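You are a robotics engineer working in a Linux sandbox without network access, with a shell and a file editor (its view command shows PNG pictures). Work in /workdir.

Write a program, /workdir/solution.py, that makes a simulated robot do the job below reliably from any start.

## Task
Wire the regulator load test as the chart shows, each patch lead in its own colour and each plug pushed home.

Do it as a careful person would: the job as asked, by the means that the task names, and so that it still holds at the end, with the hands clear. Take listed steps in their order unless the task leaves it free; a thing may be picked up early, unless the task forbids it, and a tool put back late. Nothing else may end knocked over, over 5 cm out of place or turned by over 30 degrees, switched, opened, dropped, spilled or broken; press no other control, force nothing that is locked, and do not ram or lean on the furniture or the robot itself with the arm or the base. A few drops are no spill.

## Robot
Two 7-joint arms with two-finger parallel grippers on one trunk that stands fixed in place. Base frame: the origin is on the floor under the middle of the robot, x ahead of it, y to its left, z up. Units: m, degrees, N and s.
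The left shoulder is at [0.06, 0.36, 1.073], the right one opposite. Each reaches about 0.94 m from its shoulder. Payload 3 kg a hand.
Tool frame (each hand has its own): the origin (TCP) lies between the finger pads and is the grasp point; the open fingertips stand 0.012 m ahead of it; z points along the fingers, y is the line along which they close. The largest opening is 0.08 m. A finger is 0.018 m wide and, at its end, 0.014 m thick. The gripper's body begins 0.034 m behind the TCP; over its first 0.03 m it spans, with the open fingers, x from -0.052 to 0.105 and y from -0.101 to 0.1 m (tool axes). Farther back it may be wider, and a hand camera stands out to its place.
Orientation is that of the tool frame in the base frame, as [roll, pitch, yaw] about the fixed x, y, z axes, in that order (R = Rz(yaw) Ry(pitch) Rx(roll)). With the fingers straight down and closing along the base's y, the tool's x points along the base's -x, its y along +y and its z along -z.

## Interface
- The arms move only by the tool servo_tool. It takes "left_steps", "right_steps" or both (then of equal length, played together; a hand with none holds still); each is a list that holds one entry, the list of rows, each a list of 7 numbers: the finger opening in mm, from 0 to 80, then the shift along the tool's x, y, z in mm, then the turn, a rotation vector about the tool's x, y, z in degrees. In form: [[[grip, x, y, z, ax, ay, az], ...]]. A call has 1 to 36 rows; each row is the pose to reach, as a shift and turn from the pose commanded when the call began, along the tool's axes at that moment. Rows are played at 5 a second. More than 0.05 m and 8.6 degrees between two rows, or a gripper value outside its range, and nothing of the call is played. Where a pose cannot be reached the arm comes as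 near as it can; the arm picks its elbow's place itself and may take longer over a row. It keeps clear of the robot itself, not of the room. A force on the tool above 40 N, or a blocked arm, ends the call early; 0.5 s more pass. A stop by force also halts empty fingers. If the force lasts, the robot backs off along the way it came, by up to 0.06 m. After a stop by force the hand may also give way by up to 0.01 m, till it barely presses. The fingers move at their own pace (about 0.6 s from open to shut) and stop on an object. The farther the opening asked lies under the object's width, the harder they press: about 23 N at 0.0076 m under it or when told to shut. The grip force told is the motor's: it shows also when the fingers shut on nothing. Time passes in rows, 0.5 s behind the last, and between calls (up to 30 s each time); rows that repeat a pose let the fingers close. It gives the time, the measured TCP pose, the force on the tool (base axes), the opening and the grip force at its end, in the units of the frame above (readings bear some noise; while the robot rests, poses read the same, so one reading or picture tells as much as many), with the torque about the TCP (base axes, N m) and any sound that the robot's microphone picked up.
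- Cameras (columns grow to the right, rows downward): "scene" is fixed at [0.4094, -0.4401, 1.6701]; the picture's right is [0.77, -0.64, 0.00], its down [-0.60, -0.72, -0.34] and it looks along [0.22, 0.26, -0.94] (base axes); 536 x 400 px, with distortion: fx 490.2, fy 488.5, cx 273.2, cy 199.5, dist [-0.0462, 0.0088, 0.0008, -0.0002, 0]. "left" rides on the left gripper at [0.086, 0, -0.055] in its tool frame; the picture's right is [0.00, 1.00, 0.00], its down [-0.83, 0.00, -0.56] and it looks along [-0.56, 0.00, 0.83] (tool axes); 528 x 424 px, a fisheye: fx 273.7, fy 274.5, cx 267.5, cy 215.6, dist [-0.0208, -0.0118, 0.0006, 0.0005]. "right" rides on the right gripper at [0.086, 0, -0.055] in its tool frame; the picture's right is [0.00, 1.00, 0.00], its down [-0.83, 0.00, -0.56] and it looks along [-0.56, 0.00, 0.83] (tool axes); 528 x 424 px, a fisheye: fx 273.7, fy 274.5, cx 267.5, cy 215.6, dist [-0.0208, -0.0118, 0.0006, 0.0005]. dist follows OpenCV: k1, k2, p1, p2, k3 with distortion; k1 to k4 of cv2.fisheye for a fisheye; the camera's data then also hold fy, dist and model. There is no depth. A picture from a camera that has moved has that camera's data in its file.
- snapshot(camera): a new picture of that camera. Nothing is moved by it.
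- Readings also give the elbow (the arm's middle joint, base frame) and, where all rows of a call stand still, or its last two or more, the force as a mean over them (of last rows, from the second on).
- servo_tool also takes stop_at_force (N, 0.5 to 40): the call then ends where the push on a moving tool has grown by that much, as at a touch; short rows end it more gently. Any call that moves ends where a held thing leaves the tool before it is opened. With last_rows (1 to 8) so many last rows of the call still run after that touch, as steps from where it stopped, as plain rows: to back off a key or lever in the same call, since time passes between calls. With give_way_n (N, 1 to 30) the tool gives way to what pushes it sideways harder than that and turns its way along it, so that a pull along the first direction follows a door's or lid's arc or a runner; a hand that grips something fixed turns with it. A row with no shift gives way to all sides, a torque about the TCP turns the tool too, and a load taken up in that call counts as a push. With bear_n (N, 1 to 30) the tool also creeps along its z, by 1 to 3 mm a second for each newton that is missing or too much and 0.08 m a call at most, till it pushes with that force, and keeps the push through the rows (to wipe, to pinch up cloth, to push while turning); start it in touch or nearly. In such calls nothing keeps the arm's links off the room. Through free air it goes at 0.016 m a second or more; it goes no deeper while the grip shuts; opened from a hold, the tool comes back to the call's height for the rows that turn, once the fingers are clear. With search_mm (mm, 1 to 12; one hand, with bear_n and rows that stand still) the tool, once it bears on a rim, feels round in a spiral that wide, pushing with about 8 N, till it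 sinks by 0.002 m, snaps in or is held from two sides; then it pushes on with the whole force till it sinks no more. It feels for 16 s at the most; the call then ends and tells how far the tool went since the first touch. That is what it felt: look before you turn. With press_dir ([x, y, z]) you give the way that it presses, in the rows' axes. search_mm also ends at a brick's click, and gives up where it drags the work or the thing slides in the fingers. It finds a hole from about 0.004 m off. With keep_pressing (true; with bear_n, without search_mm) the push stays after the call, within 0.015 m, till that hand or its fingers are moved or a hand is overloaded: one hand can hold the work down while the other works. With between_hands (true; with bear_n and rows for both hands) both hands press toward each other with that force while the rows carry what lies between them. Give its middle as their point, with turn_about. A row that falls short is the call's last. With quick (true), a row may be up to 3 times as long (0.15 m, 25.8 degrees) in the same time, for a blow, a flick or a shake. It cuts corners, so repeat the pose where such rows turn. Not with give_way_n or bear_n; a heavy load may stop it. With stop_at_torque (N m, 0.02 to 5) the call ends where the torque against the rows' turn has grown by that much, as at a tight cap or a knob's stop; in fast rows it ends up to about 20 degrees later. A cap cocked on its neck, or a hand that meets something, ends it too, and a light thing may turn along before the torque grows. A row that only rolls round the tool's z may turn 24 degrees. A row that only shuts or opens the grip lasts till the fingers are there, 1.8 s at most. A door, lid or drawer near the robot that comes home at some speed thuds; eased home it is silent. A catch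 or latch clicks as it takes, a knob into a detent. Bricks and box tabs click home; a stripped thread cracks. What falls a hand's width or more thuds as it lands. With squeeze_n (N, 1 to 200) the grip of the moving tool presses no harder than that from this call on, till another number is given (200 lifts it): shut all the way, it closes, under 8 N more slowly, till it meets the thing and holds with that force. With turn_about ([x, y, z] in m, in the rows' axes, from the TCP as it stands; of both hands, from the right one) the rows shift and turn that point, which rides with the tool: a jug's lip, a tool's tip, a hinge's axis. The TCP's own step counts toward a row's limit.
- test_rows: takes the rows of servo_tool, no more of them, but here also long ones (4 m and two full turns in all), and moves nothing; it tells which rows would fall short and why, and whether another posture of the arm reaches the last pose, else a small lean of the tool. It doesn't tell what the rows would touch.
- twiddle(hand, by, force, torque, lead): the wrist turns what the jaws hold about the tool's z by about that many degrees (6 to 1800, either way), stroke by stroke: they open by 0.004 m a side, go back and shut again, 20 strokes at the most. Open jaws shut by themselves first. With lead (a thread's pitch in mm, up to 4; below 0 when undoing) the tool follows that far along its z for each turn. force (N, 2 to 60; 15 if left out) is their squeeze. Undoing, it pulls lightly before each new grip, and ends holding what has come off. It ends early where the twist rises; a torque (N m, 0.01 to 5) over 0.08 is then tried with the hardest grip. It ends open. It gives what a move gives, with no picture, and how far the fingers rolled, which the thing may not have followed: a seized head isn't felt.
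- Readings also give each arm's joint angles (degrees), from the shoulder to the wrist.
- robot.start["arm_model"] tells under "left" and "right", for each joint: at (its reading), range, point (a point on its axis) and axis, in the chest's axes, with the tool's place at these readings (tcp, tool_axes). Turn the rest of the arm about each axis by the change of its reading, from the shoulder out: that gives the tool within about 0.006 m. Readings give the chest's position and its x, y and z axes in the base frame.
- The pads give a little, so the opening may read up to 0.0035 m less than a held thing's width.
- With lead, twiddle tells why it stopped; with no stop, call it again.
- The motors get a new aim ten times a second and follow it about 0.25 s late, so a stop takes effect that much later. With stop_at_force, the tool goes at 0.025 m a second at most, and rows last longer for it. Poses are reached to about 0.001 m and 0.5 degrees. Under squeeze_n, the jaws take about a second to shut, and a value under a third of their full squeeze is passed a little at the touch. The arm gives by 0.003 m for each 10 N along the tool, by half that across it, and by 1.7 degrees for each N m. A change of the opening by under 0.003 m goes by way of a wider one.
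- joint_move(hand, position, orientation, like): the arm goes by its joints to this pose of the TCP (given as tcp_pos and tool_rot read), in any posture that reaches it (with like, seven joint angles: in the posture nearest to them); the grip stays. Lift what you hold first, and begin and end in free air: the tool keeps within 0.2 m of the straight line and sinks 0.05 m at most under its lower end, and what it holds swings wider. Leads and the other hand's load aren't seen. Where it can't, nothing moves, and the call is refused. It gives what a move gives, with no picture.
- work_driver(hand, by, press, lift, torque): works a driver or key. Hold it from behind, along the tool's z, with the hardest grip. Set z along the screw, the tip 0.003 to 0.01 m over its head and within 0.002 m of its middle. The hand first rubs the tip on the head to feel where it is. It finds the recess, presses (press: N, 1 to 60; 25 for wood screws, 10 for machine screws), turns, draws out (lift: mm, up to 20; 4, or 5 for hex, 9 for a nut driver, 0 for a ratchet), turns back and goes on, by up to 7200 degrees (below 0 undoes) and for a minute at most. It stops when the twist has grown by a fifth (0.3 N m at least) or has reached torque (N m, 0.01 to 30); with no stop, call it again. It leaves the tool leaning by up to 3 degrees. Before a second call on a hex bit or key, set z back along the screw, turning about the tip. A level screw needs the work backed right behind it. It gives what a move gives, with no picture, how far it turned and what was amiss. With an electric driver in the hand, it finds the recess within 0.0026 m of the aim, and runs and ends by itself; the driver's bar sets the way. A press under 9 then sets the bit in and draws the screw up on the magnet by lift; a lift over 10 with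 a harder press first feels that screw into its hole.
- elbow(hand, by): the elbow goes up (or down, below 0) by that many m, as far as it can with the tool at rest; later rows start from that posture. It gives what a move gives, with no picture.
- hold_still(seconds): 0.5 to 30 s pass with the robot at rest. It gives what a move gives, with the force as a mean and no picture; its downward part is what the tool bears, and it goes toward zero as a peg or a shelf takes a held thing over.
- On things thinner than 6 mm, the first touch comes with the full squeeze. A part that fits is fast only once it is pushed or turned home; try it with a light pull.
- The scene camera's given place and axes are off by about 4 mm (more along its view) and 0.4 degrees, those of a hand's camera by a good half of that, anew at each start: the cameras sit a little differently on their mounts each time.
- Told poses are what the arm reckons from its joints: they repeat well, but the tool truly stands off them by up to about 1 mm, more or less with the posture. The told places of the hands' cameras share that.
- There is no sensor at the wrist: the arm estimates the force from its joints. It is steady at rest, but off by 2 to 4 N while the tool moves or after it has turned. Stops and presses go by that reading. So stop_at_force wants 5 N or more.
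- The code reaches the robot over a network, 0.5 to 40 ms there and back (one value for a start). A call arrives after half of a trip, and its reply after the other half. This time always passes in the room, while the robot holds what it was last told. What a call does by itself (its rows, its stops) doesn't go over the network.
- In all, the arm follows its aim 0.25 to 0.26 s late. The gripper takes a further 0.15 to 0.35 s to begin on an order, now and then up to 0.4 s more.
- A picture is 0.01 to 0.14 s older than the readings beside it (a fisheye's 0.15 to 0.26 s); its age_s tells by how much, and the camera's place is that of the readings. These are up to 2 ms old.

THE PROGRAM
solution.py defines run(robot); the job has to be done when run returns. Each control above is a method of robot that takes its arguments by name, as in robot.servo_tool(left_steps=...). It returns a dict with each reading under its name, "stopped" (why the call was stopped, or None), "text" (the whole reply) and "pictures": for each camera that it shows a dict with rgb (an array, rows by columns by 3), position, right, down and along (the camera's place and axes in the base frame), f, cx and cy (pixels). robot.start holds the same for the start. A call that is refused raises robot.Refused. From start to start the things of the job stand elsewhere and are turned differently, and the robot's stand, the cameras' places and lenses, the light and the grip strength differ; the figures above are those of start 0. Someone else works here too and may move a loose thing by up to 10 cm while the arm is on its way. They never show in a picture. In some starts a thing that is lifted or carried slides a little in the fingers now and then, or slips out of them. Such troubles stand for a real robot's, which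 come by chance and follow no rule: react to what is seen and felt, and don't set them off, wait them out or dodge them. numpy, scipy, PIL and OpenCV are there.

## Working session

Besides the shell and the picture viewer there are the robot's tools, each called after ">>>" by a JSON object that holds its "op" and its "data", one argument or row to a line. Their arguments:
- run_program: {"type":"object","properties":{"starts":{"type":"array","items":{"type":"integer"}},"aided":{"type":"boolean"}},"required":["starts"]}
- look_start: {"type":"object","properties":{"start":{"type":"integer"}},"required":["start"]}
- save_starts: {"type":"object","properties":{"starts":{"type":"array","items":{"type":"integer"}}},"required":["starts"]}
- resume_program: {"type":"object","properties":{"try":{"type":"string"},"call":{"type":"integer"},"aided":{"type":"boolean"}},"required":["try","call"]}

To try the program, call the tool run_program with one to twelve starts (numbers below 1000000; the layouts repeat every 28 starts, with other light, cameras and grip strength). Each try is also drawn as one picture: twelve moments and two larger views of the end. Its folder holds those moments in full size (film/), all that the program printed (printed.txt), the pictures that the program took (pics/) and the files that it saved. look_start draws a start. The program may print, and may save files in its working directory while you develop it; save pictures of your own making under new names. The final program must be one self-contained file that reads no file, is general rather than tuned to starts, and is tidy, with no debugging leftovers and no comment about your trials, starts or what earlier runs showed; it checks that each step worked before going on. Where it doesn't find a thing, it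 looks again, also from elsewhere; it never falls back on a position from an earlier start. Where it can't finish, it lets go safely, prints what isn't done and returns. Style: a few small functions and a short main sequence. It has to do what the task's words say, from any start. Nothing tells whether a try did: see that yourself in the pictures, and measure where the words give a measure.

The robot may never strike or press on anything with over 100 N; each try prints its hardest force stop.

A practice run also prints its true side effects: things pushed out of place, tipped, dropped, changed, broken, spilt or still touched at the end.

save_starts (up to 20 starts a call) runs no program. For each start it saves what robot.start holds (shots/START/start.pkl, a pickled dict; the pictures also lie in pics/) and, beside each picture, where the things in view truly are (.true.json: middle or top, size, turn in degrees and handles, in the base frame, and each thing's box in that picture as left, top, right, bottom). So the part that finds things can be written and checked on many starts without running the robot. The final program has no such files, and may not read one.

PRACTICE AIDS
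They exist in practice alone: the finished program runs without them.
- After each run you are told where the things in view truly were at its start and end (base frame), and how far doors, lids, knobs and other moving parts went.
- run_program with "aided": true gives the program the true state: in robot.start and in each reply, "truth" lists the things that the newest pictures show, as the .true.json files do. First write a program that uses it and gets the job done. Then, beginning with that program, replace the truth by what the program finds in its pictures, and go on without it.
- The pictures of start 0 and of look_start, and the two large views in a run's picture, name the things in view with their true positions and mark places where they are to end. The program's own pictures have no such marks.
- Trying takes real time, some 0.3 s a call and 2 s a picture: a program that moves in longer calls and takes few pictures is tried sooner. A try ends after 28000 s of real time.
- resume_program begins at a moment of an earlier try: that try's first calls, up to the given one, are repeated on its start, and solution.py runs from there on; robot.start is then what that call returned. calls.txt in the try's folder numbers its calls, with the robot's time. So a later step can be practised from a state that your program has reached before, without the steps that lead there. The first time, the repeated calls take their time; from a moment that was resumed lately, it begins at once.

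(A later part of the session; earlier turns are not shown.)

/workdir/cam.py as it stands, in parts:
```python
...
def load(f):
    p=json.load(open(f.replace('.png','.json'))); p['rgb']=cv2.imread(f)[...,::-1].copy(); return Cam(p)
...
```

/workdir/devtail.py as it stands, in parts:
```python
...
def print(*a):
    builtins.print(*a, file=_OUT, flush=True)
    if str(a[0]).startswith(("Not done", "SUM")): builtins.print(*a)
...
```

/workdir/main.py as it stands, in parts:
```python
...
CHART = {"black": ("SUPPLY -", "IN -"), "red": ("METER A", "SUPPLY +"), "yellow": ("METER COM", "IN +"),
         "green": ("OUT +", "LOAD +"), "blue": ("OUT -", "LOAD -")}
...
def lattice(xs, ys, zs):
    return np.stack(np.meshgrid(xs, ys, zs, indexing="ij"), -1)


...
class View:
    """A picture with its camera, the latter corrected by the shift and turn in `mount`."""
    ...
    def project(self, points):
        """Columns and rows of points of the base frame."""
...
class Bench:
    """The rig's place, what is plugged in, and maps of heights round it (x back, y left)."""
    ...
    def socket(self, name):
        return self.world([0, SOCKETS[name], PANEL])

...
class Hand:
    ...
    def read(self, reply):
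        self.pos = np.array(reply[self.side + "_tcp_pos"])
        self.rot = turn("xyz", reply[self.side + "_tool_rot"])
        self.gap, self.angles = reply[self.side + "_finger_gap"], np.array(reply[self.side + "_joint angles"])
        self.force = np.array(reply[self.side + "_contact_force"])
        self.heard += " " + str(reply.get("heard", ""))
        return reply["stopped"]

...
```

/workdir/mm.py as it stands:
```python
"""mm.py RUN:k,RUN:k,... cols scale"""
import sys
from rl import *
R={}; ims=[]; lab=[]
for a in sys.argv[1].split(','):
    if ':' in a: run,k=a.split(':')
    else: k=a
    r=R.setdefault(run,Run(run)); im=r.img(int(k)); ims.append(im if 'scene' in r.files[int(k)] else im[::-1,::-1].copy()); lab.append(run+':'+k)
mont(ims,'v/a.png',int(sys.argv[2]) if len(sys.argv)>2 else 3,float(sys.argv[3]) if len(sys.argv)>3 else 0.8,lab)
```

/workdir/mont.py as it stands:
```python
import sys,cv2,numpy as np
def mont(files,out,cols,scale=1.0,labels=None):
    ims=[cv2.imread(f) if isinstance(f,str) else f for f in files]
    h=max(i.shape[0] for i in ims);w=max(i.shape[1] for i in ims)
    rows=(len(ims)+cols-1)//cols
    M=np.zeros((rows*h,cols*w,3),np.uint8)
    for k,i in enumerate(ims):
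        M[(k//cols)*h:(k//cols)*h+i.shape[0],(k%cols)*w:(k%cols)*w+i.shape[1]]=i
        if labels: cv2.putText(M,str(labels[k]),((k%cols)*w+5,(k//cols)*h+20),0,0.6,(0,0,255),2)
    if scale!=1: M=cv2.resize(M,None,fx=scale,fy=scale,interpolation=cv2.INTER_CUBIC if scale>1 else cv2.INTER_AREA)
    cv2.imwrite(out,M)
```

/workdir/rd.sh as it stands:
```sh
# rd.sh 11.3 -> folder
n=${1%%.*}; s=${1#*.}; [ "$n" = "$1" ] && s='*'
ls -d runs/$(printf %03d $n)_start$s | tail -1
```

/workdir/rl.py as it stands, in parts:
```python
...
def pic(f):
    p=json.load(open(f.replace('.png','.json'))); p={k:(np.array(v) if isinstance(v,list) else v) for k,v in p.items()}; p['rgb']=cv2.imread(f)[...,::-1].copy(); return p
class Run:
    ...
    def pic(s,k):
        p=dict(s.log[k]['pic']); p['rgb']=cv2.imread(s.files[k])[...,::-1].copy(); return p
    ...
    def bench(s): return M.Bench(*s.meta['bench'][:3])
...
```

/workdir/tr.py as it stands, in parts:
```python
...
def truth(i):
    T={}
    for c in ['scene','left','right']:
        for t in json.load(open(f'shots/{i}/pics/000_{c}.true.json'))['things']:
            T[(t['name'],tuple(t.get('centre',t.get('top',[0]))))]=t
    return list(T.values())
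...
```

>>> {"op": "run_program", "data": {
  "starts": [1000,1001,1002,1003,1004,1005,1006,1007,1008,1009,1010,1011],
  "aided": false
}}

```text
start 1000: the program ran to its end; ended at 1014 s after 695 calls; force stops 0; side effects: none; picture: runs/051_start1000/film.png
truly, at the start (base frame, m): yellow patch lead middle [0.705, 0.064, 0.763]; yellow patch plug middle [0.655, 0.055, 0.756], turned -57.0 degrees; yellow patch plug middle [0.679, 0.018, 0.756], turned -57.0 degrees; green patch lead middle [0.634, -0.053, 0.753]; green patch plug middle [0.538, -0.035, 0.756], turned -87.0 degrees; green patch plug middle [0.54, -0.079, 0.756], turned -87.0 degrees; black patch lead middle [0.644, -0.209, 0.753]; black patch plug middle [0.556, -0.169, 0.756], turned -101.0 degrees; black patch plug middle [0.547, -0.212, 0.756], turned -101.0 degrees; red patch lead middle [0.707, -0.272, 0.754]; red patch plug middle [0.632, -0.271, 0.756], turned -83.0 degrees; red patch plug middle [0.637, -0.314, 0.756], turned -83.0 degrees; blue patch lead middle [0.701, -0.388, 0.753]; blue patch plug middle [0.627, -0.414, 0.756], turned -70.0 degrees; blue patch plug middle [0.642, -0.455, 0.756], turned -70.0 degrees; logic analyser middle [0.64, 0.23, 0.758], turned 7.0 degrees
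truly, at the end (base frame, m): yellow patch lead middle [0.771, -0.107, 0.848]; yellow patch plug middle [0.764, -0.01, 0.799], turned -135.0 degrees; yellow patch plug middle [0.764, -0.171, 0.799], turned -89.0 degrees; green patch lead middle [0.764, -0.302, 0.822]; green patch plug middle [0.764, -0.291, 0.799], turned -90.0 degrees; green patch plug middle [0.764, -0.35, 0.799], turned 136.0 degrees; black patch lead middle [0.811, -0.158, 0.861]; black patch plug middle [0.764, -0.112, 0.799], turned -89.0 degrees; black patch plug middle [0.764, -0.211, 0.799], turned -89.0 degrees; red patch lead middle [0.781, 0.001, 0.818]; red patch plug middle [0.764, 0.03, 0.803], turned -83.0 degrees; red patch plug middle [0.764, -0.072, 0.8], turned 44.0 degrees; blue patch lead middle [0.778, -0.313, 0.833]; blue patch plug middle [0.764, -0.251, 0.799], turned -90.0 degrees; blue patch plug middle [0.764, -0.39, 0.799], turned -45.0 degrees; brown kit box inner wall middle [0.537, 0.43, 0.751], turned to 0.0 degrees (shut 90.0, open 0.0)
truly, parts that move: brown kit box inner wall turns from 90 (shut) to 0 (open) degrees: 0 at the start, 0 to 0 on the way, 0 at the end
SUM z [] 0
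SUM cpu 80 calls 695 pics 78 bla+ bla+ red+ red- red+ yel+ yel+ gre+ gre+ blu+ blu+

start 1001: the program ran to its end; ended at 1112 s after 728 calls; force stops 0; side effects: none; picture: runs/051_start1001/film.png
truly, at the start (base frame, m): yellow patch lead middle [0.667, 0.112, 0.759]; yellow patch plug middle [0.602, 0.152, 0.756], turned -62.0 degrees; yellow patch plug middle [0.622, 0.114, 0.756], turned -62.0 degrees; green patch lead middle [0.659, -0.084, 0.759]; green patch plug middle [0.592, -0.072, 0.756], turned -107.0 degrees; green patch plug middle [0.579, -0.114, 0.756], turned -107.0 degrees; black patch lead middle [0.605, -0.173, 0.753]; black patch plug middle [0.508, -0.165, 0.756], turned -82.0 degrees; black patch plug middle [0.514, -0.209, 0.756], turned -82.0 degrees; red patch lead middle [0.607, -0.292, 0.753]; red patch plug middle [0.515, -0.261, 0.756], turned -96.0 degrees; red patch plug middle [0.51, -0.305, 0.756], turned -96.0 degrees; blue patch lead middle [0.659, -0.401, 0.753]; blue patch plug middle [0.602, -0.43, 0.756], turned -85.0 degrees; blue patch plug middle [0.605, -0.474, 0.756], turned -85.0 degrees; logic analyser middle [0.59, 0.23, 0.758], turned 7.0 degrees
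truly, at the end (base frame, m): yellow patch lead middle [0.727, -0.095, 0.853]; yellow patch plug middle [0.714, -0.01, 0.799], turned 89.0 degrees; yellow patch plug middle [0.714, -0.171, 0.799], turned -90.0 degrees; green patch lead middle [0.708, -0.286, 0.813]; green patch plug middle [0.714, -0.291, 0.799], turned -90.0 degrees; green patch plug middle [0.714, -0.35, 0.799], turned 45.0 degrees; black patch lead middle [0.763, -0.16, 0.857]; black patch plug middle [0.714, -0.112, 0.799], turned -135.0 degrees; black patch plug middle [0.714, -0.211, 0.799], turned -88.0 degrees; red patch lead middle [0.763, -0.017, 0.853]; red patch plug middle [0.714, 0.03, 0.799], turned -135.0 degrees; red patch plug middle [0.714, -0.072, 0.799], turned -90.0 degrees; blue patch lead middle [0.708, -0.304, 0.826]; blue patch plug middle [0.714, -0.251, 0.799], turned -89.0 degrees; blue patch plug middle [0.714, -0.39, 0.799], turned 91.0 degrees; brown kit box inner wall middle [0.487, 0.43, 0.751], turned to 0.0 degrees (shut 90.0, open 0.0)
truly, parts that move: brown kit box inner wall turns from 90 (shut) to 0 (open) degrees: 0 at the start, 0 to 0 on the way, 0 at the end
SUM z [] 0
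SUM cpu 83 calls 728 pics 82 bla+ bla+ red+ red+ yel+ yel+ gre- gre- gre+ gre+ blu+ blu+

start 1002: the program ran to its end; ended at 1405 s after 898 calls; force stops 0; side effects: none; picture: runs/051_start1002/film.png
truly, at the start (base frame, m): yellow patch lead middle [0.682, -0.007, 0.753]; yellow patch plug middle [0.605, 0.037, 0.756], turned -116.0 degrees; yellow patch plug middle [0.586, -0.003, 0.756], turned -116.0 degrees; green patch lead middle [0.642, -0.114, 0.753]; green patch plug middle [0.551, -0.08, 0.756], turned -97.0 degrees; green patch plug middle [0.545, -0.124, 0.756], turned -97.0 degrees; black patch lead middle [0.713, -0.219, 0.757]; black patch plug middle [0.673, -0.176, 0.756], turned -90.0 degrees; black patch plug middle [0.673, -0.219, 0.756], turned -90.0 degrees; red patch lead middle [0.639, -0.257, 0.753]; red patch plug middle [0.546, -0.23, 0.756], turned -93.0 degrees; red patch plug middle [0.543, -0.274, 0.756], turned -93.0 degrees; blue patch lead middle [0.727, -0.385, 0.767]; blue patch plug middle [0.683, -0.362, 0.756], turned -89.0 degrees; blue patch plug middle [0.683, -0.406, 0.756], turned -89.0 degrees; logic analyser middle [0.64, 0.23, 0.758], turned 7.0 degrees
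truly, at the end (base frame, m): yellow patch lead middle [0.748, -0.105, 0.814]; yellow patch plug middle [0.764, -0.01, 0.799], turned 89.0 degrees; yellow patch plug middle [0.764, -0.171, 0.799], turned -92.0 degrees; green patch lead middle [0.756, -0.316, 0.816]; green patch plug middle [0.764, -0.291, 0.799], turned -88.0 degrees; green patch plug middle [0.764, -0.35, 0.799], turned 1.0 degrees; black patch lead middle [0.771, -0.18, 0.847]; black patch plug middle [0.764, -0.112, 0.799], turned -89.0 degrees; black patch plug middle [0.764, -0.211, 0.799], turned -133.0 degrees; red patch lead middle [0.758, -0.045, 0.814]; red patch plug middle [0.764, 0.03, 0.799], turned 131.0 degrees; red patch plug middle [0.764, -0.072, 0.799], turned -90.0 degrees; blue patch lead middle [0.767, -0.329, 0.856]; blue patch plug middle [0.764, -0.251, 0.799], turned 159.0 degrees; blue patch plug middle [0.764, -0.39, 0.799], turned -90.0 degrees; brown kit box inner wall middle [0.537, 0.43, 0.751], turned to 0.0 degrees (shut 90.0, open 0.0)
truly, parts that move: brown kit box inner wall turns from 90 (shut) to 0 (open) degrees: 0 at the start, 0 to 0 on the way, 0 at the end
SUM z [] 0
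SUM cpu 117 calls 898 pics 109 bla+ bla- bla+ red+ red+ yel+ yel+ gre+ gre- gre- gre- gre+ blu+ blu- blu- blu- blu+

start 1003: the program ran to its end; ended at 1307 s after 838 calls; force stops 0; side effects: none; picture: runs/051_start1003/film.png
truly, at the start (base frame, m): yellow patch lead middle [0.633, 0.021, 0.753]; yellow patch plug middle [0.575, 0.1, 0.756], turned -128.0 degrees; yellow patch plug middle [0.548, 0.065, 0.756], turned -128.0 degrees; green patch lead middle [0.617, -0.045, 0.753]; green patch plug middle [0.531, 0.0, 0.756], turned -105.0 degrees; green patch plug middle [0.52, -0.043, 0.756], turned -105.0 degrees; black patch lead middle [0.579, -0.084, 0.754]; black patch plug middle [0.488, -0.118, 0.756], turned -56.0 degrees; black patch plug middle [0.512, -0.154, 0.756], turned -57.0 degrees; red patch lead middle [0.644, -0.263, 0.753]; red patch plug middle [0.56, -0.237, 0.756], turned -86.0 degrees; red patch plug middle [0.562, -0.28, 0.756], turned -86.0 degrees; blue patch lead middle [0.664, -0.347, 0.766]; blue patch plug middle [0.616, -0.336, 0.756], turned -82.0 degrees; blue patch plug middle [0.622, -0.379, 0.756], turned -82.0 degrees; logic analyser middle [0.59, 0.23, 0.758], turned 7.0 degrees
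truly, at the end (base frame, m): yellow patch lead middle [0.706, -0.112, 0.827]; yellow patch plug middle [0.714, -0.01, 0.799], turned 90.0 degrees; yellow patch plug middle [0.714, -0.171, 0.799], turned -90.0 degrees; green patch lead middle [0.704, -0.301, 0.817]; green patch plug middle [0.714, -0.291, 0.799], turned -90.0 degrees; green patch plug middle [0.714, -0.35, 0.799], turned 90.0 degrees; black patch lead middle [0.76, -0.159, 0.864]; black patch plug middle [0.714, -0.112, 0.799], turned -133.0 degrees; black patch plug middle [0.714, -0.211, 0.799], turned -90.0 degrees; red patch lead middle [0.723, -0.04, 0.816]; red patch plug middle [0.714, 0.03, 0.799], turned 179.0 degrees; red patch plug middle [0.714, -0.072, 0.799], turned -90.0 degrees; blue patch lead middle [0.708, -0.298, 0.849]; blue patch plug middle [0.714, -0.251, 0.799], turned -91.0 degrees; blue patch plug middle [0.714, -0.39, 0.799], turned -44.0 degrees; brown kit box inner wall middle [0.487, 0.43, 0.751], turned to 0.0 degrees (shut 90.0, open 0.0)
truly, parts that move: brown kit box inner wall turns from 90 (shut) to 0 (open) degrees: 0 at the start, 0 to 0 on the way, 0 at the end
SUM z [] 0
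SUM cpu 100 calls 838 pics 100 bla+ bla+ red+ red+ yel+ yel+ gre+ gre+ blu- blu- blu- blu- blu- blu- blu- blu+ blu+

start 1004: the program ran to its end; ended at 1267 s after 856 calls; force stops 0; side effects: none; picture: runs/051_start1004/film.png
truly, at the start (base frame, m): yellow patch lead middle [0.56, 0.052, 0.753]; yellow patch plug middle [0.479, 0.106, 0.756], turned -111.0 degrees; yellow patch plug middle [0.464, 0.065, 0.756], turned -111.0 degrees; green patch lead middle [0.581, -0.089, 0.753]; green patch plug middle [0.491, -0.058, 0.756], turned -96.0 degrees; green patch plug middle [0.487, -0.102, 0.756], turned -96.0 degrees; black patch lead middle [0.602, -0.221, 0.77]; black patch plug middle [0.565, -0.18, 0.756], turned -118.0 degrees; black patch plug middle [0.544, -0.219, 0.756], turned -120.0 degrees; red patch lead middle [0.551, -0.239, 0.753]; red patch plug middle [0.473, -0.18, 0.756], turned -89.0 degrees; red patch plug middle [0.473, -0.224, 0.756], turned -89.0 degrees; blue patch lead middle [0.579, -0.401, 0.753]; blue patch plug middle [0.49, -0.403, 0.756], turned -89.0 degrees; blue patch plug middle [0.491, -0.447, 0.756], turned -89.0 degrees; logic analyser middle [0.54, 0.23, 0.758], turned 7.0 degrees
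truly, at the end (base frame, m): yellow patch lead middle [0.649, -0.107, 0.826]; yellow patch plug middle [0.664, -0.01, 0.799], turned 90.0 degrees; yellow patch plug middle [0.664, -0.171, 0.8], turned -90.0 degrees; green patch lead middle [0.674, -0.313, 0.818]; green patch plug middle [0.664, -0.35, 0.799], turned -90.0 degrees; green patch plug middle [0.664, -0.291, 0.799], turned 45.0 degrees; black patch lead middle [0.666, -0.141, 0.842]; black patch plug middle [0.664, -0.112, 0.799], turned -92.0 degrees; black patch plug middle [0.664, -0.211, 0.799], turned -90.0 degrees; red patch lead middle [0.706, -0.036, 0.842]; red patch plug middle [0.664, 0.03, 0.799], turned -135.0 degrees; red patch plug middle [0.664, -0.072, 0.799], turned -90.0 degrees; blue patch lead middle [0.673, -0.313, 0.821]; blue patch plug middle [0.664, -0.251, 0.799], turned -90.0 degrees; blue patch plug middle [0.664, -0.39, 0.799], turned 0.0 degrees; brown kit box inner wall middle [0.437, 0.43, 0.751], turned to 0.0 degrees (shut 90.0, open 0.0)
truly, parts that move: brown kit box inner wall turns from 90 (shut) to 0 (open) degrees: 0 at the start, 0 to 0 on the way, 0 at the end
SUM z [] 0
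SUM cpu 102 calls 856 pics 102 bla+ bla- bla- bla+ red+ red+ yel+ yel+ gre- gre- gre- gre- gre+ gre- gre+ blu+ blu+

start 1005: the program ran to its end; ended at 1256 s after 832 calls; force stops 0; side effects: none; picture: runs/051_start1005/film.png
truly, at the start (base frame, m): yellow patch lead middle [0.643, -0.036, 0.753]; yellow patch plug middle [0.582, 0.042, 0.756], turned -112.0 degrees; yellow patch plug middle [0.565, 0.002, 0.756], turned -112.0 degrees; green patch lead middle [0.689, -0.22, 0.778]; green patch plug middle [0.606, -0.183, 0.756], turned -98.0 degrees; green patch plug middle [0.599, -0.227, 0.756], turned -98.0 degrees; black patch lead middle [0.604, -0.18, 0.753]; black patch plug middle [0.507, -0.179, 0.756], turned -78.0 degrees; black patch plug middle [0.516, -0.222, 0.756], turned -78.0 degrees; red patch lead middle [0.654, -0.322, 0.753]; red patch plug middle [0.577, -0.312, 0.756], turned -78.0 degrees; red patch plug middle [0.586, -0.356, 0.756], turned -78.0 degrees; blue patch lead middle [0.641, -0.487, 0.753]; blue patch plug middle [0.573, -0.418, 0.756], turned -123.0 degrees; blue patch plug middle [0.549, -0.455, 0.756], turned -123.0 degrees; logic analyser middle [0.59, 0.18, 0.758], turned 7.0 degrees
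truly, at the end (base frame, m): yellow patch lead middle [0.717, -0.15, 0.828]; yellow patch plug middle [0.714, -0.06, 0.799], turned -135.0 degrees; yellow patch plug middle [0.714, -0.221, 0.799], turned -89.0 degrees; green patch lead middle [0.745, -0.358, 0.851]; green patch plug middle [0.714, -0.341, 0.799], turned -134.0 degrees; green patch plug middle [0.714, -0.4, 0.799], turned -45.0 degrees; black patch lead middle [0.763, -0.208, 0.839]; black patch plug middle [0.714, -0.162, 0.799], turned -167.0 degrees; black patch plug middle [0.714, -0.261, 0.799], turned -87.0 degrees; red patch lead middle [0.747, -0.082, 0.858]; red patch plug middle [0.714, -0.02, 0.799], turned -90.0 degrees; red patch plug middle [0.714, -0.122, 0.799], turned -89.0 degrees; blue patch lead middle [0.754, -0.369, 0.865]; blue patch plug middle [0.714, -0.301, 0.799], turned -90.0 degrees; blue patch plug middle [0.714, -0.44, 0.799], turned -44.0 degrees; brown kit box left front ear middle [0.531, 0.491, 0.751], turned to -0.0 degrees (shut 90.0, open 0.0)
truly, parts that move: brown kit box left front ear turns from 90 (shut) to 0 (open) degrees: -0 at the start, -0 to -0 on the way, -0 at the end
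SUM z [] 0
SUM cpu 106 calls 832 pics 98 bla+ bla+ red+ red+ yel+ yel+ gre+ gre+ blu- blu- blu- blu- blu- blu- blu- blu+ blu+

start 1006: the program ran to its end; ended at 1054 s after 681 calls; force stops 0; side effects: none; picture: runs/051_start1006/film.png
truly, at the start (base frame, m): yellow patch lead middle [0.664, -0.043, 0.759]; yellow patch plug middle [0.626, -0.024, 0.756], turned -91.0 degrees; yellow patch plug middle [0.625, -0.068, 0.756], turned -91.0 degrees; green patch lead middle [0.64, -0.186, 0.753]; green patch plug middle [0.55, -0.189, 0.756], turned -58.0 degrees; green patch plug middle [0.573, -0.226, 0.756], turned -58.0 degrees; black patch lead middle [0.566, -0.248, 0.753]; black patch plug middle [0.473, -0.213, 0.756], turned -76.0 degrees; black patch plug middle [0.484, -0.255, 0.756], turned -76.0 degrees; red patch lead middle [0.654, -0.384, 0.758]; red patch plug middle [0.618, -0.344, 0.756], turned -113.0 degrees; red patch plug middle [0.601, -0.385, 0.756], turned -113.0 degrees; blue patch lead middle [0.685, -0.582, 0.753]; blue patch plug middle [0.613, -0.516, 0.756], turned -119.0 degrees; blue patch plug middle [0.591, -0.554, 0.756], turned -119.0 degrees; logic analyser middle [0.59, 0.13, 0.758], turned 7.0 degrees
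truly, at the end (base frame, m): yellow patch lead middle [0.711, -0.193, 0.842]; yellow patch plug middle [0.714, -0.11, 0.799], turned 135.0 degrees; yellow patch plug middle [0.714, -0.271, 0.799], turned -90.0 degrees; green patch lead middle [0.757, -0.442, 0.843]; green patch plug middle [0.714, -0.391, 0.799], turned -91.0 degrees; green patch plug middle [0.714, -0.45, 0.799], turned -89.0 degrees; black patch lead middle [0.707, -0.278, 0.812]; black patch plug middle [0.714, -0.212, 0.799], turned 89.0 degrees; black patch plug middle [0.714, -0.311, 0.799], turned -90.0 degrees; red patch lead middle [0.75, -0.125, 0.869]; red patch plug middle [0.714, -0.07, 0.799], turned -90.0 degrees; red patch plug middle [0.714, -0.172, 0.799], turned -90.0 degrees; blue patch lead middle [0.717, -0.433, 0.821]; blue patch plug middle [0.714, -0.351, 0.799], turned -91.0 degrees; blue patch plug middle [0.714, -0.49, 0.799], turned -44.0 degrees; brown kit box left front ear middle [0.531, 0.441, 0.751], turned to -0.0 degrees (shut 90.0, open 0.0)
truly, parts that move: brown kit box left front ear turns from 90 (shut) to 0 (open) degrees: -0 at the start, -0 to -0 on the way, -0 at the end
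SUM z [] 0
SUM cpu 81 calls 681 pics 81 bla+ bla+ red+ red- red- red+ yel+ yel+ gre+ gre+ blu+ blu+

start 1007: the program ran to its end; ended at 931 s after 628 calls; force stops 0; side effects: none; picture: runs/051_start1007/film.png
truly, at the start (base frame, m): yellow patch lead middle [0.699, 0.019, 0.753]; yellow patch plug middle [0.649, 0.105, 0.756], turned -119.0 degrees; yellow patch plug middle [0.628, 0.066, 0.756], turned -119.0 degrees; green patch lead middle [0.633, -0.103, 0.753]; green patch plug middle [0.541, -0.079, 0.756], turned -95.0 degrees; green patch plug middle [0.537, -0.123, 0.756], turned -95.0 degrees; black patch lead middle [0.697, -0.169, 0.753]; black patch plug middle [0.614, -0.136, 0.756], turned -86.0 degrees; black patch plug middle [0.617, -0.18, 0.756], turned -86.0 degrees; red patch lead middle [0.704, -0.277, 0.754]; red patch plug middle [0.629, -0.269, 0.756], turned -82.0 degrees; red patch plug middle [0.635, -0.312, 0.756], turned -82.0 degrees; blue patch lead middle [0.637, -0.381, 0.753]; blue patch plug middle [0.545, -0.349, 0.756], turned -96.0 degrees; blue patch plug middle [0.541, -0.393, 0.756], turned -96.0 degrees; logic analyser middle [0.64, 0.23, 0.758], turned 7.0 degrees
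truly, at the end (base frame, m): yellow patch lead middle [0.758, -0.125, 0.832]; yellow patch plug middle [0.764, -0.01, 0.799], turned 135.0 degrees; yellow patch plug middle [0.764, -0.171, 0.801], turned -91.0 degrees; green patch lead middle [0.775, -0.297, 0.823]; green patch plug middle [0.764, -0.291, 0.799], turned -90.0 degrees; green patch plug middle [0.764, -0.35, 0.799], turned 90.0 degrees; black patch lead middle [0.758, -0.171, 0.822]; black patch plug middle [0.764, -0.112, 0.799], turned -149.0 degrees; black patch plug middle [0.764, -0.211, 0.799], turned -89.0 degrees; red patch lead middle [0.794, -0.012, 0.859]; red patch plug middle [0.764, 0.03, 0.799], turned -90.0 degrees; red patch plug middle [0.764, -0.072, 0.799], turned -90.0 degrees; blue patch lead middle [0.772, -0.338, 0.857]; blue patch plug middle [0.764, -0.251, 0.799], turned -89.0 degrees; blue patch plug middle [0.764, -0.39, 0.799], turned -45.0 degrees; brown kit box inner wall middle [0.537, 0.43, 0.751], turned to 0.0 degrees (shut 90.0, open 0.0)
truly, parts that move: brown kit box inner wall turns from 90 (shut) to 0 (open) degrees: 0 at the start, 0 to 0 on the way, 0 at the end
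SUM z [] 0
SUM cpu 75 calls 628 pics 74 bla+ bla+ red+ red+ yel+ yel+ gre+ gre+ blu+ blu+

start 1008: the program ran to its end; ended at 1182 s after 734 calls; force stops 1, the hardest at 40 N; side effects: none; picture: runs/051_start1008/film.png
truly, at the start (base frame, m): yellow patch lead middle [0.675, -0.072, 0.767]; yellow patch plug middle [0.636, -0.048, 0.756], turned -93.0 degrees; yellow patch plug middle [0.634, -0.092, 0.756], turned -92.0 degrees; green patch lead middle [0.593, -0.174, 0.753]; green patch plug middle [0.497, -0.157, 0.756], turned -86.0 degrees; green patch plug middle [0.5, -0.201, 0.756], turned -86.0 degrees; black patch lead middle [0.655, -0.264, 0.757]; black patch plug middle [0.571, -0.237, 0.756], turned -65.0 degrees; black patch plug middle [0.589, -0.277, 0.756], turned -65.0 degrees; red patch lead middle [0.584, -0.413, 0.753]; red patch plug middle [0.512, -0.347, 0.756], turned -119.0 degrees; red patch plug middle [0.491, -0.386, 0.756], turned -119.0 degrees; blue patch lead middle [0.668, -0.459, 0.759]; blue patch plug middle [0.595, -0.471, 0.756], turned -60.0 degrees; blue patch plug middle [0.617, -0.509, 0.756], turned -60.0 degrees; fuse pack middle [0.71, 0.125, 0.758], turned -4.0 degrees
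truly, at the end (base frame, m): yellow patch lead middle [0.708, -0.179, 0.844]; yellow patch plug middle [0.714, -0.11, 0.799], turned 1.0 degrees; yellow patch plug middle [0.714, -0.271, 0.801], turned -82.0 degrees; green patch lead middle [0.764, -0.432, 0.846]; green patch plug middle [0.714, -0.391, 0.799], turned -88.0 degrees; green patch plug middle [0.714, -0.45, 0.799], turned -90.0 degrees; black patch lead middle [0.743, -0.293, 0.86]; black patch plug middle [0.714, -0.212, 0.799], turned -90.0 degrees; black patch plug middle [0.714, -0.311, 0.799], turned -90.0 degrees; red patch lead middle [0.719, -0.149, 0.821]; red patch plug middle [0.714, -0.07, 0.799], turned 135.0 degrees; red patch plug middle [0.714, -0.172, 0.799], turned -90.0 degrees; blue patch lead middle [0.73, -0.429, 0.841]; blue patch plug middle [0.714, -0.351, 0.799], turned -90.0 degrees; blue patch plug middle [0.714, -0.49, 0.799], turned -89.0 degrees; brown kit box left front ear middle [0.531, 0.441, 0.751], turned to -0.0 degrees (shut 90.0, open 0.0)
truly, parts that move: brown kit box left front ear turns from 90 (shut) to 0 (open) degrees: -0 at the start, -0 to -0 on the way, -0 at the end
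SUM z [] 0
SUM cpu 81 calls 734 pics 83 bla+ bla+ red+ red+ yel+ yel- yel- yel+ gre+ gre+ blu+ blu+

start 1009: the program ran to its end; ended at 1040 s after 680 calls; force stops 0; side effects: none; picture: runs/051_start1009/film.png
truly, at the start (base frame, m): yellow patch lead middle [0.562, 0.053, 0.753]; yellow patch plug middle [0.472, 0.091, 0.756], turned -100.0 degrees; yellow patch plug middle [0.465, 0.048, 0.756], turned -100.0 degrees; green patch lead middle [0.603, -0.082, 0.753]; green patch plug middle [0.535, -0.041, 0.756], turned -104.0 degrees; green patch plug middle [0.524, -0.084, 0.756], turned -104.0 degrees; black patch lead middle [0.604, -0.253, 0.755]; black patch plug middle [0.544, -0.267, 0.756], turned -101.0 degrees; black patch plug middle [0.535, -0.31, 0.756], turned -101.0 degrees; red patch lead middle [0.546, -0.316, 0.753]; red patch plug middle [0.474, -0.251, 0.756], turned -119.0 degrees; red patch plug middle [0.452, -0.29, 0.756], turned -119.0 degrees; blue patch lead middle [0.592, -0.413, 0.767]; blue patch plug middle [0.522, -0.37, 0.756], turned -113.0 degrees; blue patch plug middle [0.505, -0.411, 0.756], turned -113.0 degrees; logic analyser middle [0.54, 0.23, 0.758], turned 7.0 degrees
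truly, at the end (base frame, m): yellow patch lead middle [0.656, -0.118, 0.83]; yellow patch plug middle [0.664, -0.01, 0.799], turned 90.0 degrees; yellow patch plug middle [0.664, -0.171, 0.799], turned -90.0 degrees; green patch lead middle [0.684, -0.306, 0.829]; green patch plug middle [0.664, -0.291, 0.799], turned -90.0 degrees; green patch plug middle [0.664, -0.35, 0.799], turned -90.0 degrees; black patch lead middle [0.659, -0.136, 0.826]; black patch plug middle [0.664, -0.112, 0.799], turned -90.0 degrees; black patch plug middle [0.664, -0.211, 0.799], turned -45.0 degrees; red patch lead middle [0.664, -0.059, 0.827]; red patch plug middle [0.664, 0.03, 0.799], turned 90.0 degrees; red patch plug middle [0.664, -0.072, 0.799], turned -88.0 degrees; blue patch lead middle [0.689, -0.317, 0.854]; blue patch plug middle [0.664, -0.251, 0.799], turned -91.0 degrees; blue patch plug middle [0.664, -0.39, 0.799], turned -89.0 degrees; brown kit box inner wall middle [0.437, 0.43, 0.751], turned to 0.0 degrees (shut 90.0, open 0.0)
truly, parts that move: brown kit box inner wall turns from 90 (shut) to 0 (open) degrees: 0 at the start, 0 to 0 on the way, 0 at the end
SUM z [] 0
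SUM cpu 75 calls 680 pics 79 bla+ bla+ red+ red+ yel+ yel+ gre+ gre+ blu+ blu+

start 1010: the program ran to its end; ended at 1258 s after 794 calls; force stops 0; side effects: none; picture: runs/051_start1010/film.png
truly, at the start (base frame, m): yellow patch lead middle [0.605, -0.115, 0.753]; yellow patch plug middle [0.545, -0.139, 0.756], turned -91.0 degrees; yellow patch plug middle [0.544, -0.183, 0.756], turned -91.0 degrees; green patch lead middle [0.573, -0.209, 0.755]; green patch plug middle [0.543, -0.233, 0.756], turned -86.0 degrees; green patch plug middle [0.546, -0.277, 0.756], turned -86.0 degrees; black patch lead middle [0.547, -0.288, 0.753]; black patch plug middle [0.457, -0.269, 0.756], turned -99.0 degrees; black patch plug middle [0.45, -0.313, 0.756], turned -99.0 degrees; red patch lead middle [0.543, -0.389, 0.753]; red patch plug middle [0.449, -0.364, 0.756], turned -92.0 degrees; red patch plug middle [0.448, -0.408, 0.756], turned -92.0 degrees; blue patch lead middle [0.572, -0.476, 0.753]; blue patch plug middle [0.483, -0.516, 0.756], turned -53.0 degrees; blue patch plug middle [0.51, -0.551, 0.756], turned -53.0 degrees; logic analyser middle [0.54, 0.13, 0.758], turned 7.0 degrees
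truly, at the end (base frame, m): yellow patch lead middle [0.654, -0.174, 0.82]; yellow patch plug middle [0.664, -0.271, 0.799], turned -90.0 degrees; yellow patch plug middle [0.664, -0.11, 0.799], turned -89.0 degrees; green patch lead middle [0.655, -0.433, 0.81]; green patch plug middle [0.664, -0.391, 0.799], turned -89.0 degrees; green patch plug middle [0.664, -0.45, 0.799], turned 89.0 degrees; black patch lead middle [0.711, -0.25, 0.858]; black patch plug middle [0.664, -0.212, 0.799], turned -136.0 degrees; black patch plug middle [0.664, -0.311, 0.799], turned -90.0 degrees; red patch lead middle [0.709, -0.119, 0.866]; red patch plug middle [0.664, -0.07, 0.799], turned -104.0 degrees; red patch plug middle [0.664, -0.172, 0.799], turned -90.0 degrees; blue patch lead middle [0.665, -0.43, 0.826]; blue patch plug middle [0.664, -0.351, 0.799], turned 135.0 degrees; blue patch plug middle [0.664, -0.49, 0.799], turned -90.0 degrees; brown kit box left front ear middle [0.481, 0.441, 0.751], turned to -0.0 degrees (shut 90.0, open 0.0)
truly, parts that move: brown kit box left front ear turns from 90 (shut) to 0 (open) degrees: -0 at the start, -0 to -0 on the way, -0 at the end
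SUM z [] 0
SUM cpu 92 calls 794 pics 96 bla+ bla+ red+ red+ yel+ yel- yel- yel- yel- yel- yel+ gre+ gre+ blu+ blu+

start 1011: the program ran to its end; ended at 1414 s after 918 calls; force stops 0; side effects: none; picture: runs/051_start1011/film.png
truly, at the start (base frame, m): yellow patch lead middle [0.635, 0.006, 0.753]; yellow patch plug middle [0.569, 0.078, 0.756], turned -124.0 degrees; yellow patch plug middle [0.544, 0.042, 0.756], turned -124.0 degrees; green patch lead middle [0.622, -0.075, 0.753]; green patch plug middle [0.535, -0.031, 0.756], turned -104.0 degrees; green patch plug middle [0.525, -0.074, 0.756], turned -104.0 degrees; black patch lead middle [0.702, -0.17, 0.758]; black patch plug middle [0.614, -0.135, 0.756], turned -77.0 degrees; black patch plug middle [0.624, -0.178, 0.756], turned -77.0 degrees; red patch lead middle [0.629, -0.178, 0.753]; red patch plug middle [0.531, -0.18, 0.756], turned -76.0 degrees; red patch plug middle [0.542, -0.223, 0.756], turned -76.0 degrees; blue patch lead middle [0.726, -0.502, 0.753]; blue patch plug middle [0.651, -0.44, 0.756], turned -116.0 degrees; blue patch plug middle [0.631, -0.48, 0.756], turned -116.0 degrees; logic analyser middle [0.64, 0.23, 0.758], turned 7.0 degrees
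truly, at the end (base frame, m): yellow patch lead middle [0.755, -0.106, 0.818]; yellow patch plug middle [0.764, -0.01, 0.799], turned 135.0 degrees; yellow patch plug middle [0.764, -0.171, 0.799], turned -90.0 degrees; green patch lead middle [0.814, -0.316, 0.837]; green patch plug middle [0.764, -0.291, 0.799], turned -90.0 degrees; green patch plug middle [0.764, -0.35, 0.799], turned -1.0 degrees; black patch lead middle [0.795, -0.186, 0.868]; black patch plug middle [0.764, -0.112, 0.799], turned -90.0 degrees; black patch plug middle [0.764, -0.211, 0.799], turned -90.0 degrees; red patch lead middle [0.759, -0.044, 0.813]; red patch plug middle [0.764, 0.03, 0.799], turned 135.0 degrees; red patch plug middle [0.764, -0.072, 0.799], turned -90.0 degrees; blue patch lead middle [0.773, -0.329, 0.841]; blue patch plug middle [0.764, -0.39, 0.799], turned -90.0 degrees; blue patch plug middle [0.764, -0.251, 0.799], turned 90.0 degrees; brown kit box inner wall middle [0.537, 0.43, 0.751], turned to 0.0 degrees (shut 90.0, open 0.0)
truly, parts that move: brown kit box inner wall turns from 90 (shut) to 0 (open) degrees: 0 at the start, 0 to 0 on the way, 0 at the end
SUM z [] 0
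SUM cpu 138 calls 918 pics 106 bla+ bla+ red+ red+ yel+ yel+ gre+ gre+ blu- blu- blu- blu- blu+ blu- blu+
```

```bash
cd /workdir; W=800 python3 at.py 51.1000 2-4; W=800 python3 at.py 51.1000 11-11; W=800 python3 at.py 51.1007 4-5;  W=800 python3 at.py 51.1007 10-10; W=800 python3 at.py 51.1008 4-7; W=800 python3 at.py 51.1008 12-12; W=800 python3 at.py 51.1004 6-7;  W=800 python3 at.py 51.1004 17-17
```

```text
--- 51.1000
2 + [19-24] red R(-138,-76,755;-4,-1)(-123,-134,756;7,-1) G0.0/g22/l41/t50 C.78 G-0.7/g22/l40/t50 H.53(0.9)/.46(-0.4) pk7.4 push9:15.2:18S red:.56/-/1.6
3 - [25-28] red R(-133,170,760;11,16) G0.0/g22/l44/t30 C.78 G-0.6/g22/l44/t30 lay BLOCKED:set_on_table>go>go_straight lay
4 + [29-34] red R(-186,180,759;-29,14) G0.0/g22/l36/t40 C.78 G-0.6/g22/l35/t40 lay H.57(-0.4)/.52(-5.6) pk1.3,-0.2 sea9.2 push10:15.2:17S red:.69/-/-0.4
--- 51.1000
11 - [71-77] end bla:.79/-/-0.2 bla:.8/-/-0.4 red:.6/-/-0.4 red:.66/-/-0.6 yel:.59/-/-1.0 yel:.65/-/0.0 gre:.55/-/2.0 gre:.67/-/1.4 blu:.7/-/0.4 blu:.64/-/0.0
--- 51.1007
4 + [31-36] yel R(-113,283,757;-29,-2)(-133,248,757;-32,-2) G0.4/g22/l62/t30 C.78 G-0.3/g22/l60/t30 lay H.60(1.3)/.53(-0.0) pk1.4,-0.0 push9:14.6:20S yel:.7/-/1.6
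5 + [37-42] yel R(-114,29,756;-46,2) G0.7/g22/l78/t10 C.78 G0.1/g22/l80/t10 lay H.54(3.7)/.49(0.7) pk0.3,4.7 sea9.3 push8:15.9:18S yel:.6/-/0.4
--- 51.1007
10 - [67-73] end bla:.75/-/-0.8 bla:.77/-/-0.8 red:.65/-/-0.8 red:.69/-/-0.4 yel:.58/-/-0.8 yel:.6/-/1.8 gre:.66/-/1.8 gre:.69/-/1.6 blu:.72/-/0.2 blu:.65/-/0.2
--- 51.1008
4 + [31-36] yel R(-75,232,757;-3,-3)(-76,188,757;-3,4) G0.5/g22/l66/t20 C.72 G-0.1/g22/l65/t20 lay H.53(3.6)/.49(10.7) pk6.1 push6:15.0:17S yel:.69/-/0.4
5 - [37-43] yel R(-54,-8,766;17,30) G0.6/g22/l70/t-10 C.76 G-0.3/g22/l58/t0 lay BLOCKED:plug_in>go>go_straight BLOCKED:get_clear>go>go_straight CAUGHT[-0.14,0.14,0.92,-10.0] BLOCKED:get_clear>go>go_straight CAUGHT[-0.14,0.14,0.92,-10.0] lay BLOCKED:get_clear>go>go_straight CAUGHT[-0.14,0.04,0.92,-10.0]
6 - [44-45] yel R(-51,82,757;-134,3) rake STOP#392:the_force_on_the_tool_passe
7 + [46-51] yel R(-105,70,759;-85,14) G1.7/g27/l85/t-10 C.77 G1.0/g27/l85/t0 lay H.47(0.7)/.48(-3.0) pk4.4 sea8.4 push7:15.2:17S yel:.59/-/1.0
--- 51.1008
12 - [76-82] end bla:.77/-/0.0 bla:.77/-/-0.4 red:.62/-/-0.2 red:.66/-/-1.6 yel:.58/-/-0.4 yel:.65/-/1.4 gre:.62/-/2.2 gre:.65/-/2.0 blu:.7/-/0.4 blu:.62/-/0.4
--- 51.1004
6 + [41-46] yel R(-197,244,756;-21,0)(-182,285,756;-22,-1) G0.0/g22/l40/t50 C.77 G-0.7/g22/l40/t50 H.51(-0.7)/.46(-2.1) pk-0.1,1.2 sea10.3 push6:15.1:21S yel:.69/-/1.0
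7 + [47-52] yel R(-160,82,757;-28,-2) G2.8/g22/l42/t50 C.79 G2.5/g22/l40/t50 H.44(-4.1)/.38(2.6) pk-0.5,-0.4,-0.5,1.2 sea8.6 str-4.2 push8:15.6:22S yel:.57/-/1.0
--- 51.1004
17 - [95-101] end bla:.75/-/0.0 bla:.79/-/-0.2 red:.64/-/-0.2 red:.66/-/-0.4 yel:.59/-/-0.6 yel:.61/-/0.8 gre:.54/-/-2.0 gre:.65/-/1.6 blu:.7/-/0.4 blu:.65/-/0.0
```

```bash
cd /workdir && cat rl.py; python3 mm.py 51.1000:24,34,74,75 2 1.3
```

```text
"""Loads a run's log and pictures."""
import glob, pickle, json, cv2, numpy as np, os
import main as M
from mont import mont
def pic(f):
    p=json.load(open(f.replace('.png','.json'))); p={k:(np.array(v) if isinstance(v,list) else v) for k,v in p.items()}; p['rgb']=cv2.imread(f)[...,::-1].copy(); return p
class Run:
    def __init__(s,prefix):
        s.d=os.popen('sh rd.sh %s'%prefix).read().strip()
        s.meta,s.log=pickle.load(open(s.d+'/log.pkl','rb'))
        s.files=sorted([f for f in glob.glob(s.d+'/pics/*.png') if not os.path.basename(f).startswith('000')],key=lambda f:int(os.path.basename(f).split('_')[0]))
        s.files=s.files[-len(s.log):]
    def pic(s,k):
        p=dict(s.log[k]['pic']); p['rgb']=cv2.imread(s.files[k])[...,::-1].copy(); return p
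    def pose(s,k): return np.array(s.log[k]['pos']),M.turn('xyz',s.log[k]['rot'])
    def view(s,k):
        v=M.View(s.pic(k),s.meta['mount'][:6]); p,R=s.pose(k)
        for part in M.parts_in_view(s.log[k]['gap']*1000): v.hide(p+part@R.T)
        return v
    def img(s,k): return cv2.imread(s.files[k])
    def bench(s): return M.Bench(*s.meta['bench'][:3])
if __name__=='__main__':
    import sys
    r=Run(sys.argv[1]); ks=[]
    for a in sys.argv[2].split(','):
        if '-' in a[1:]: x,y=a.split('-'); ks+=list(range(int(x),min(int(y)+1,len(r.log))))
        else: ks.append(int(a))
    cols=int(sys.argv[3]) if len(sys.argv)>3 else 3; sc=float(sys.argv[4]) if len(sys.argv)>4 else 0.85
    mont([r.img(k) if 'scene' in r.files[k] else r.img(k)[::-1,::-1].copy() for k in ks],'v/a.png',cols,sc,ks); print(r.d,len(r.log),len(r.files))
```

View /workdir/v/a.png

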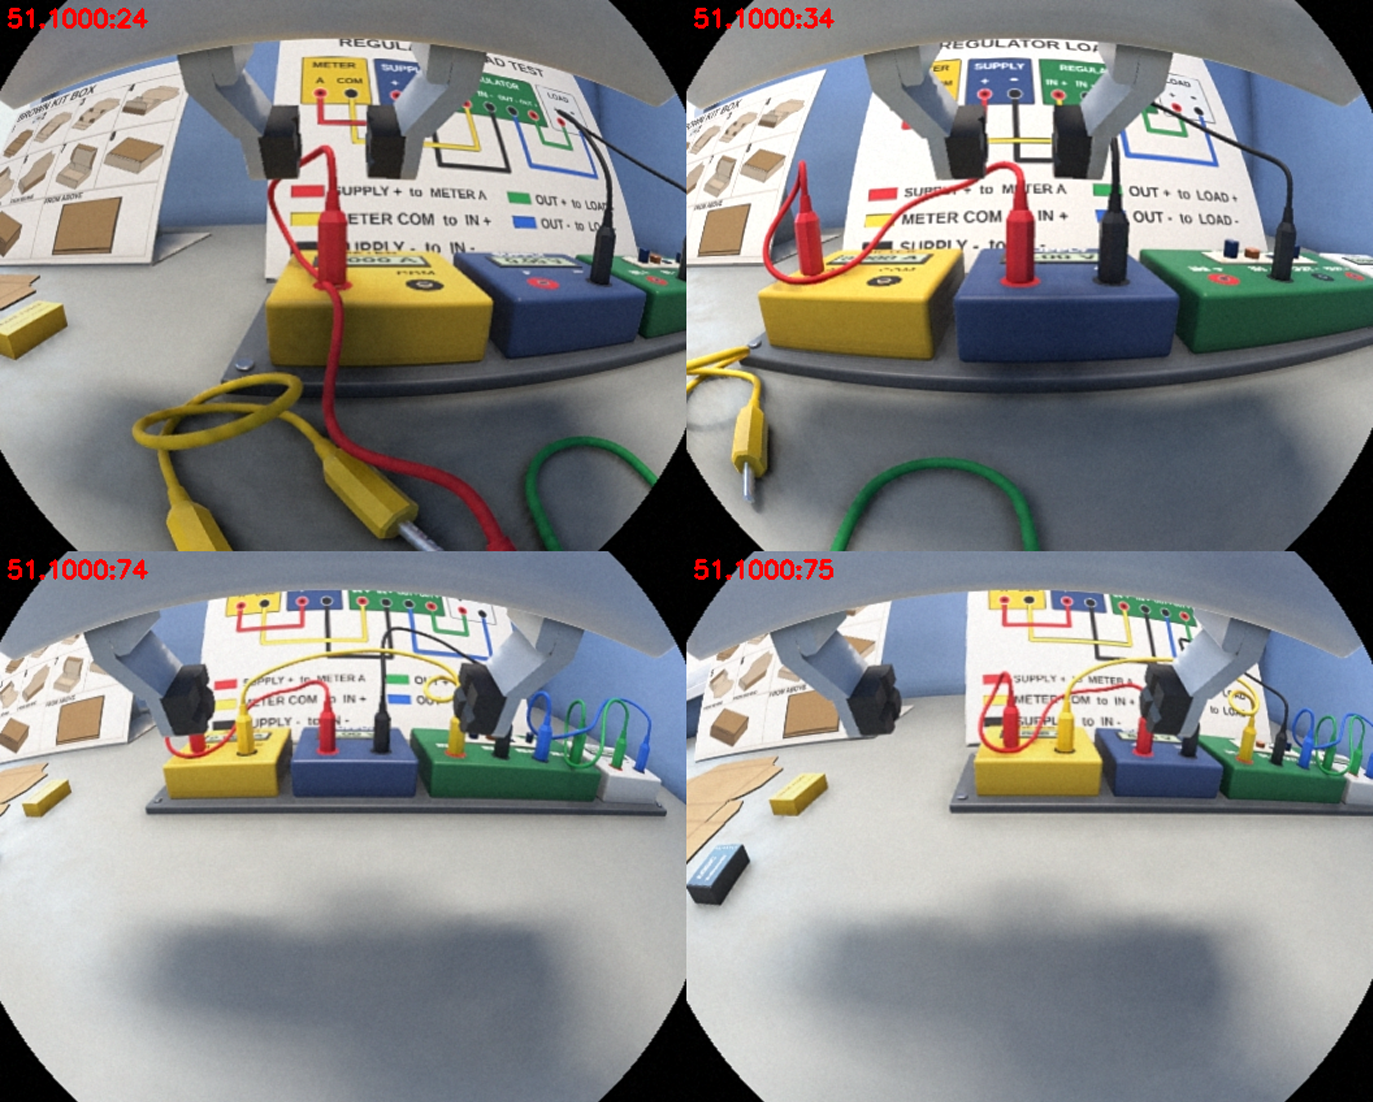

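```bash
cd /workdir && ls runs | sed 's/_start.*//' | uniq -c | tr '\n' ' '; cat > gdata.py <<'E'
"""Collects close gauge views with truth."""
import glob,pickle,re,os,numpy as np, main as M
from rl import Run
out=[]
for d in sorted(glob.glob('runs/*')):
    n=int(d[5:8])
    if n<20 or not os.path.exists(d+'/log.pkl'): continue
    tag='%d.%s'%(n,d.split('start')[1]); r=Run(tag)
    if 'bench' not in r.meta: continue
    b=r.bench(); prev=None; L=open(d+'/log.txt').read().split('\n')
    for i,l in enumerate(L):
        w=l.split()
        if len(w)>2 and w[0]=='seating' and ' snap ' in L[i-1]:
            k=int(L[i-1].split()[-1]); g=r.log[k]
            if g['gap']>0.05: continue
            colour=w[1]; name=min(M.CHART[colour],key=lambda s:abs(b.socket(s)[1]-g['pos'][1]))
            T=[t for t in (g['truth'] or []) if t['name'].startswith(colour) and 'plug' in t['name'] and np.linalg.norm(np.array(t['centre'])[:2]-b.socket(name)[:2])<0.006]
            out.append(dict(tag=tag,k=k,colour=colour,name=name,old=float(w[-1]),q=float(w[2]),z=T[0]['centre'][2] if T else None,pic=r.pic(k),mount=r.meta['mount'][:6],bench=r.meta['bench'][:3],pos=g['pos'],rot=g['rot'],gap=g['gap'],T=T[0] if T else None))
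pickle.dump(out,open('gdata.pkl','wb'))
from collections import Counter
print(len(out),Counter(o['z'] for o in out)); print(next(o['T'] for o in out if o['T']))
for o in out:
    if o['z'] not in (0.799,None): print(o['tag'],o['k'],o['colour'],o['name'],o['z'],o['old'])
E
python3 gdata.py
```

```text
      1 003       1 004       1 005       1 006       1 007       1 008       1 009       1 010       3 011       1 012       6 013       1 014       1 015       1 016       1 017       3 018       2 019       8 020      12 021      12 022       1 023       1 024       1 025      12 026       1 027       1 028       1 029       1 030       1 031       1 032       1 033       1 034       1 035       1 036       1 037       1 038       1 039       1 040       1 041      12 042       1 043       1 044       1 045       1 046       1 047       1 048       1 049       1 050      12 051 428 Counter({0.799: 264, None: 129, 0.8: 13, 0.802: 12, 0.801: 9, 0.812: 1})
{'name': 'blue patch plug', 'centre': [0.714, -0.251, 0.802], 'size': [0.012, 0.012, 0.054], 'yaw': -90.0, 'tilt': 0, 'foot_top_z': [0.775, 0.83]}
23.23 0 blue OUT - 0.802 4.4
24.25 0 yellow METER COM 0.802 3.0
25.23 0 blue OUT - 0.802 4.2
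26.108 52 black SUPPLY - 0.8 0.8
26.108 54 black IN - 0.8 0.4
26.108 91 green OUT + 0.802 3.6
26.108 94 green OUT + 0.802 3.2
26.108 121 black IN - 0.802 3.4
26.141 54 green LOAD + 0.8 2.0
26.141 56 green LOAD + 0.8 2.2
26.143 66 blue LOAD - 0.8 0.2
26.151 42 yellow METER COM 0.8 1.2
26.152 64 blue OUT - 0.801 3.6
34.108 13 black IN - 0.8 -0.6
37.151 11 blue LOAD - 0.8 0.8
42.172 18 black IN - 0.8 0.8
42.177 42 yellow IN + 0.8 0.8
42.177 68 blue OUT - 0.801 1.6
42.177 80 blue OUT - 0.802 3.0
42.178 58 green OUT + 0.8 1.8
42.183 116 yellow METER COM 0.802 3.6
42.183 118 yellow METER COM 0.802 3.0
42.183 120 yellow METER COM 0.802 2.4
42.183 122 yellow METER COM 0.801 2.6
42.183 142 red SUPPLY + 0.802 3.2
42.185 12 black IN - 0.8 1.0
42.187 43 yellow METER COM 0.8 0.8
44.183 9 yellow METER COM 0.801 2.0
44.183 11 yellow METER COM 0.801 2.2
44.183 13 yellow METER COM 0.801 2.2
44.183 15 yellow METER COM 0.801 2.0
44.183 17 yellow METER COM 0.802 2.6
47.183 1 yellow METER COM 0.801 2.2
47.183 3 yellow METER COM 0.801 2.2
50.108 1 green OUT + 0.812 11.8
```

```bash
cd /workdir && cat > gview.py <<'E'
import pickle,sys,cv2,numpy as np, main as M
from mont import mont
D=pickle.load(open('gdata.pkl','rb'))
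def crop(o,res=0.0002):
    b=M.Bench(*o['bench']); v=M.View(o['pic'],o['mount']); s=b.socket(o['name'])
    g=M.lattice(0.0,np.arange(0.016,-0.016,-res),np.arange(0.046,-0.014,-res))[0].transpose(1,0,2)
    u,w=np.float32(v.project(s+g@b.rot.T))
    return cv2.remap(o['pic']['rgb'][...,::-1].copy(),u,w,cv2.INTER_CUBIC)
if __name__=='__main__':
    import collections
    for c in M.CHART:
        for n in M.CHART[c]:
            x=np.array([o['old'] for o in D if o['name']==n and o['z']==0.799]); print(c,n,len(x),x.mean().round(2),x.std().round(2),x.min(),x.max())
    sel=[o for o in D if o['tag']=='51.1000']+[o for o in D if (o['tag'],o['k']) in (('51.1007',36),('51.1007',42),('51.1008',51),('51.1004',52),('42.177',68),('44.183',9),('26.108',91),('26.141',54),('42.185',12),('42.183',142))]
    mont([crop(o) for o in sel],'v/a.png',10,1.0,['%s %s'%(str(o['z'])[2:],o['old']) for o in sel])
E
python3 gview.py
```

```text
black SUPPLY - 28 0.0 0.42 -0.8 1.0
black IN - 27 -0.21 0.34 -1.0 0.4
red METER A 24 -0.51 0.31 -1.0 0.0
red SUPPLY + 25 -0.46 0.35 -1.0 0.4
yellow METER COM 25 0.62 0.54 -0.6 1.4
yellow IN + 24 0.48 0.37 0.0 1.6
green OUT + 25 1.23 0.31 0.6 1.8
green LOAD + 25 1.05 0.52 -0.6 1.8
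blue OUT - 34 0.62 0.9 -0.4 3.6
blue LOAD - 27 0.14 0.38 -0.6 0.8
```

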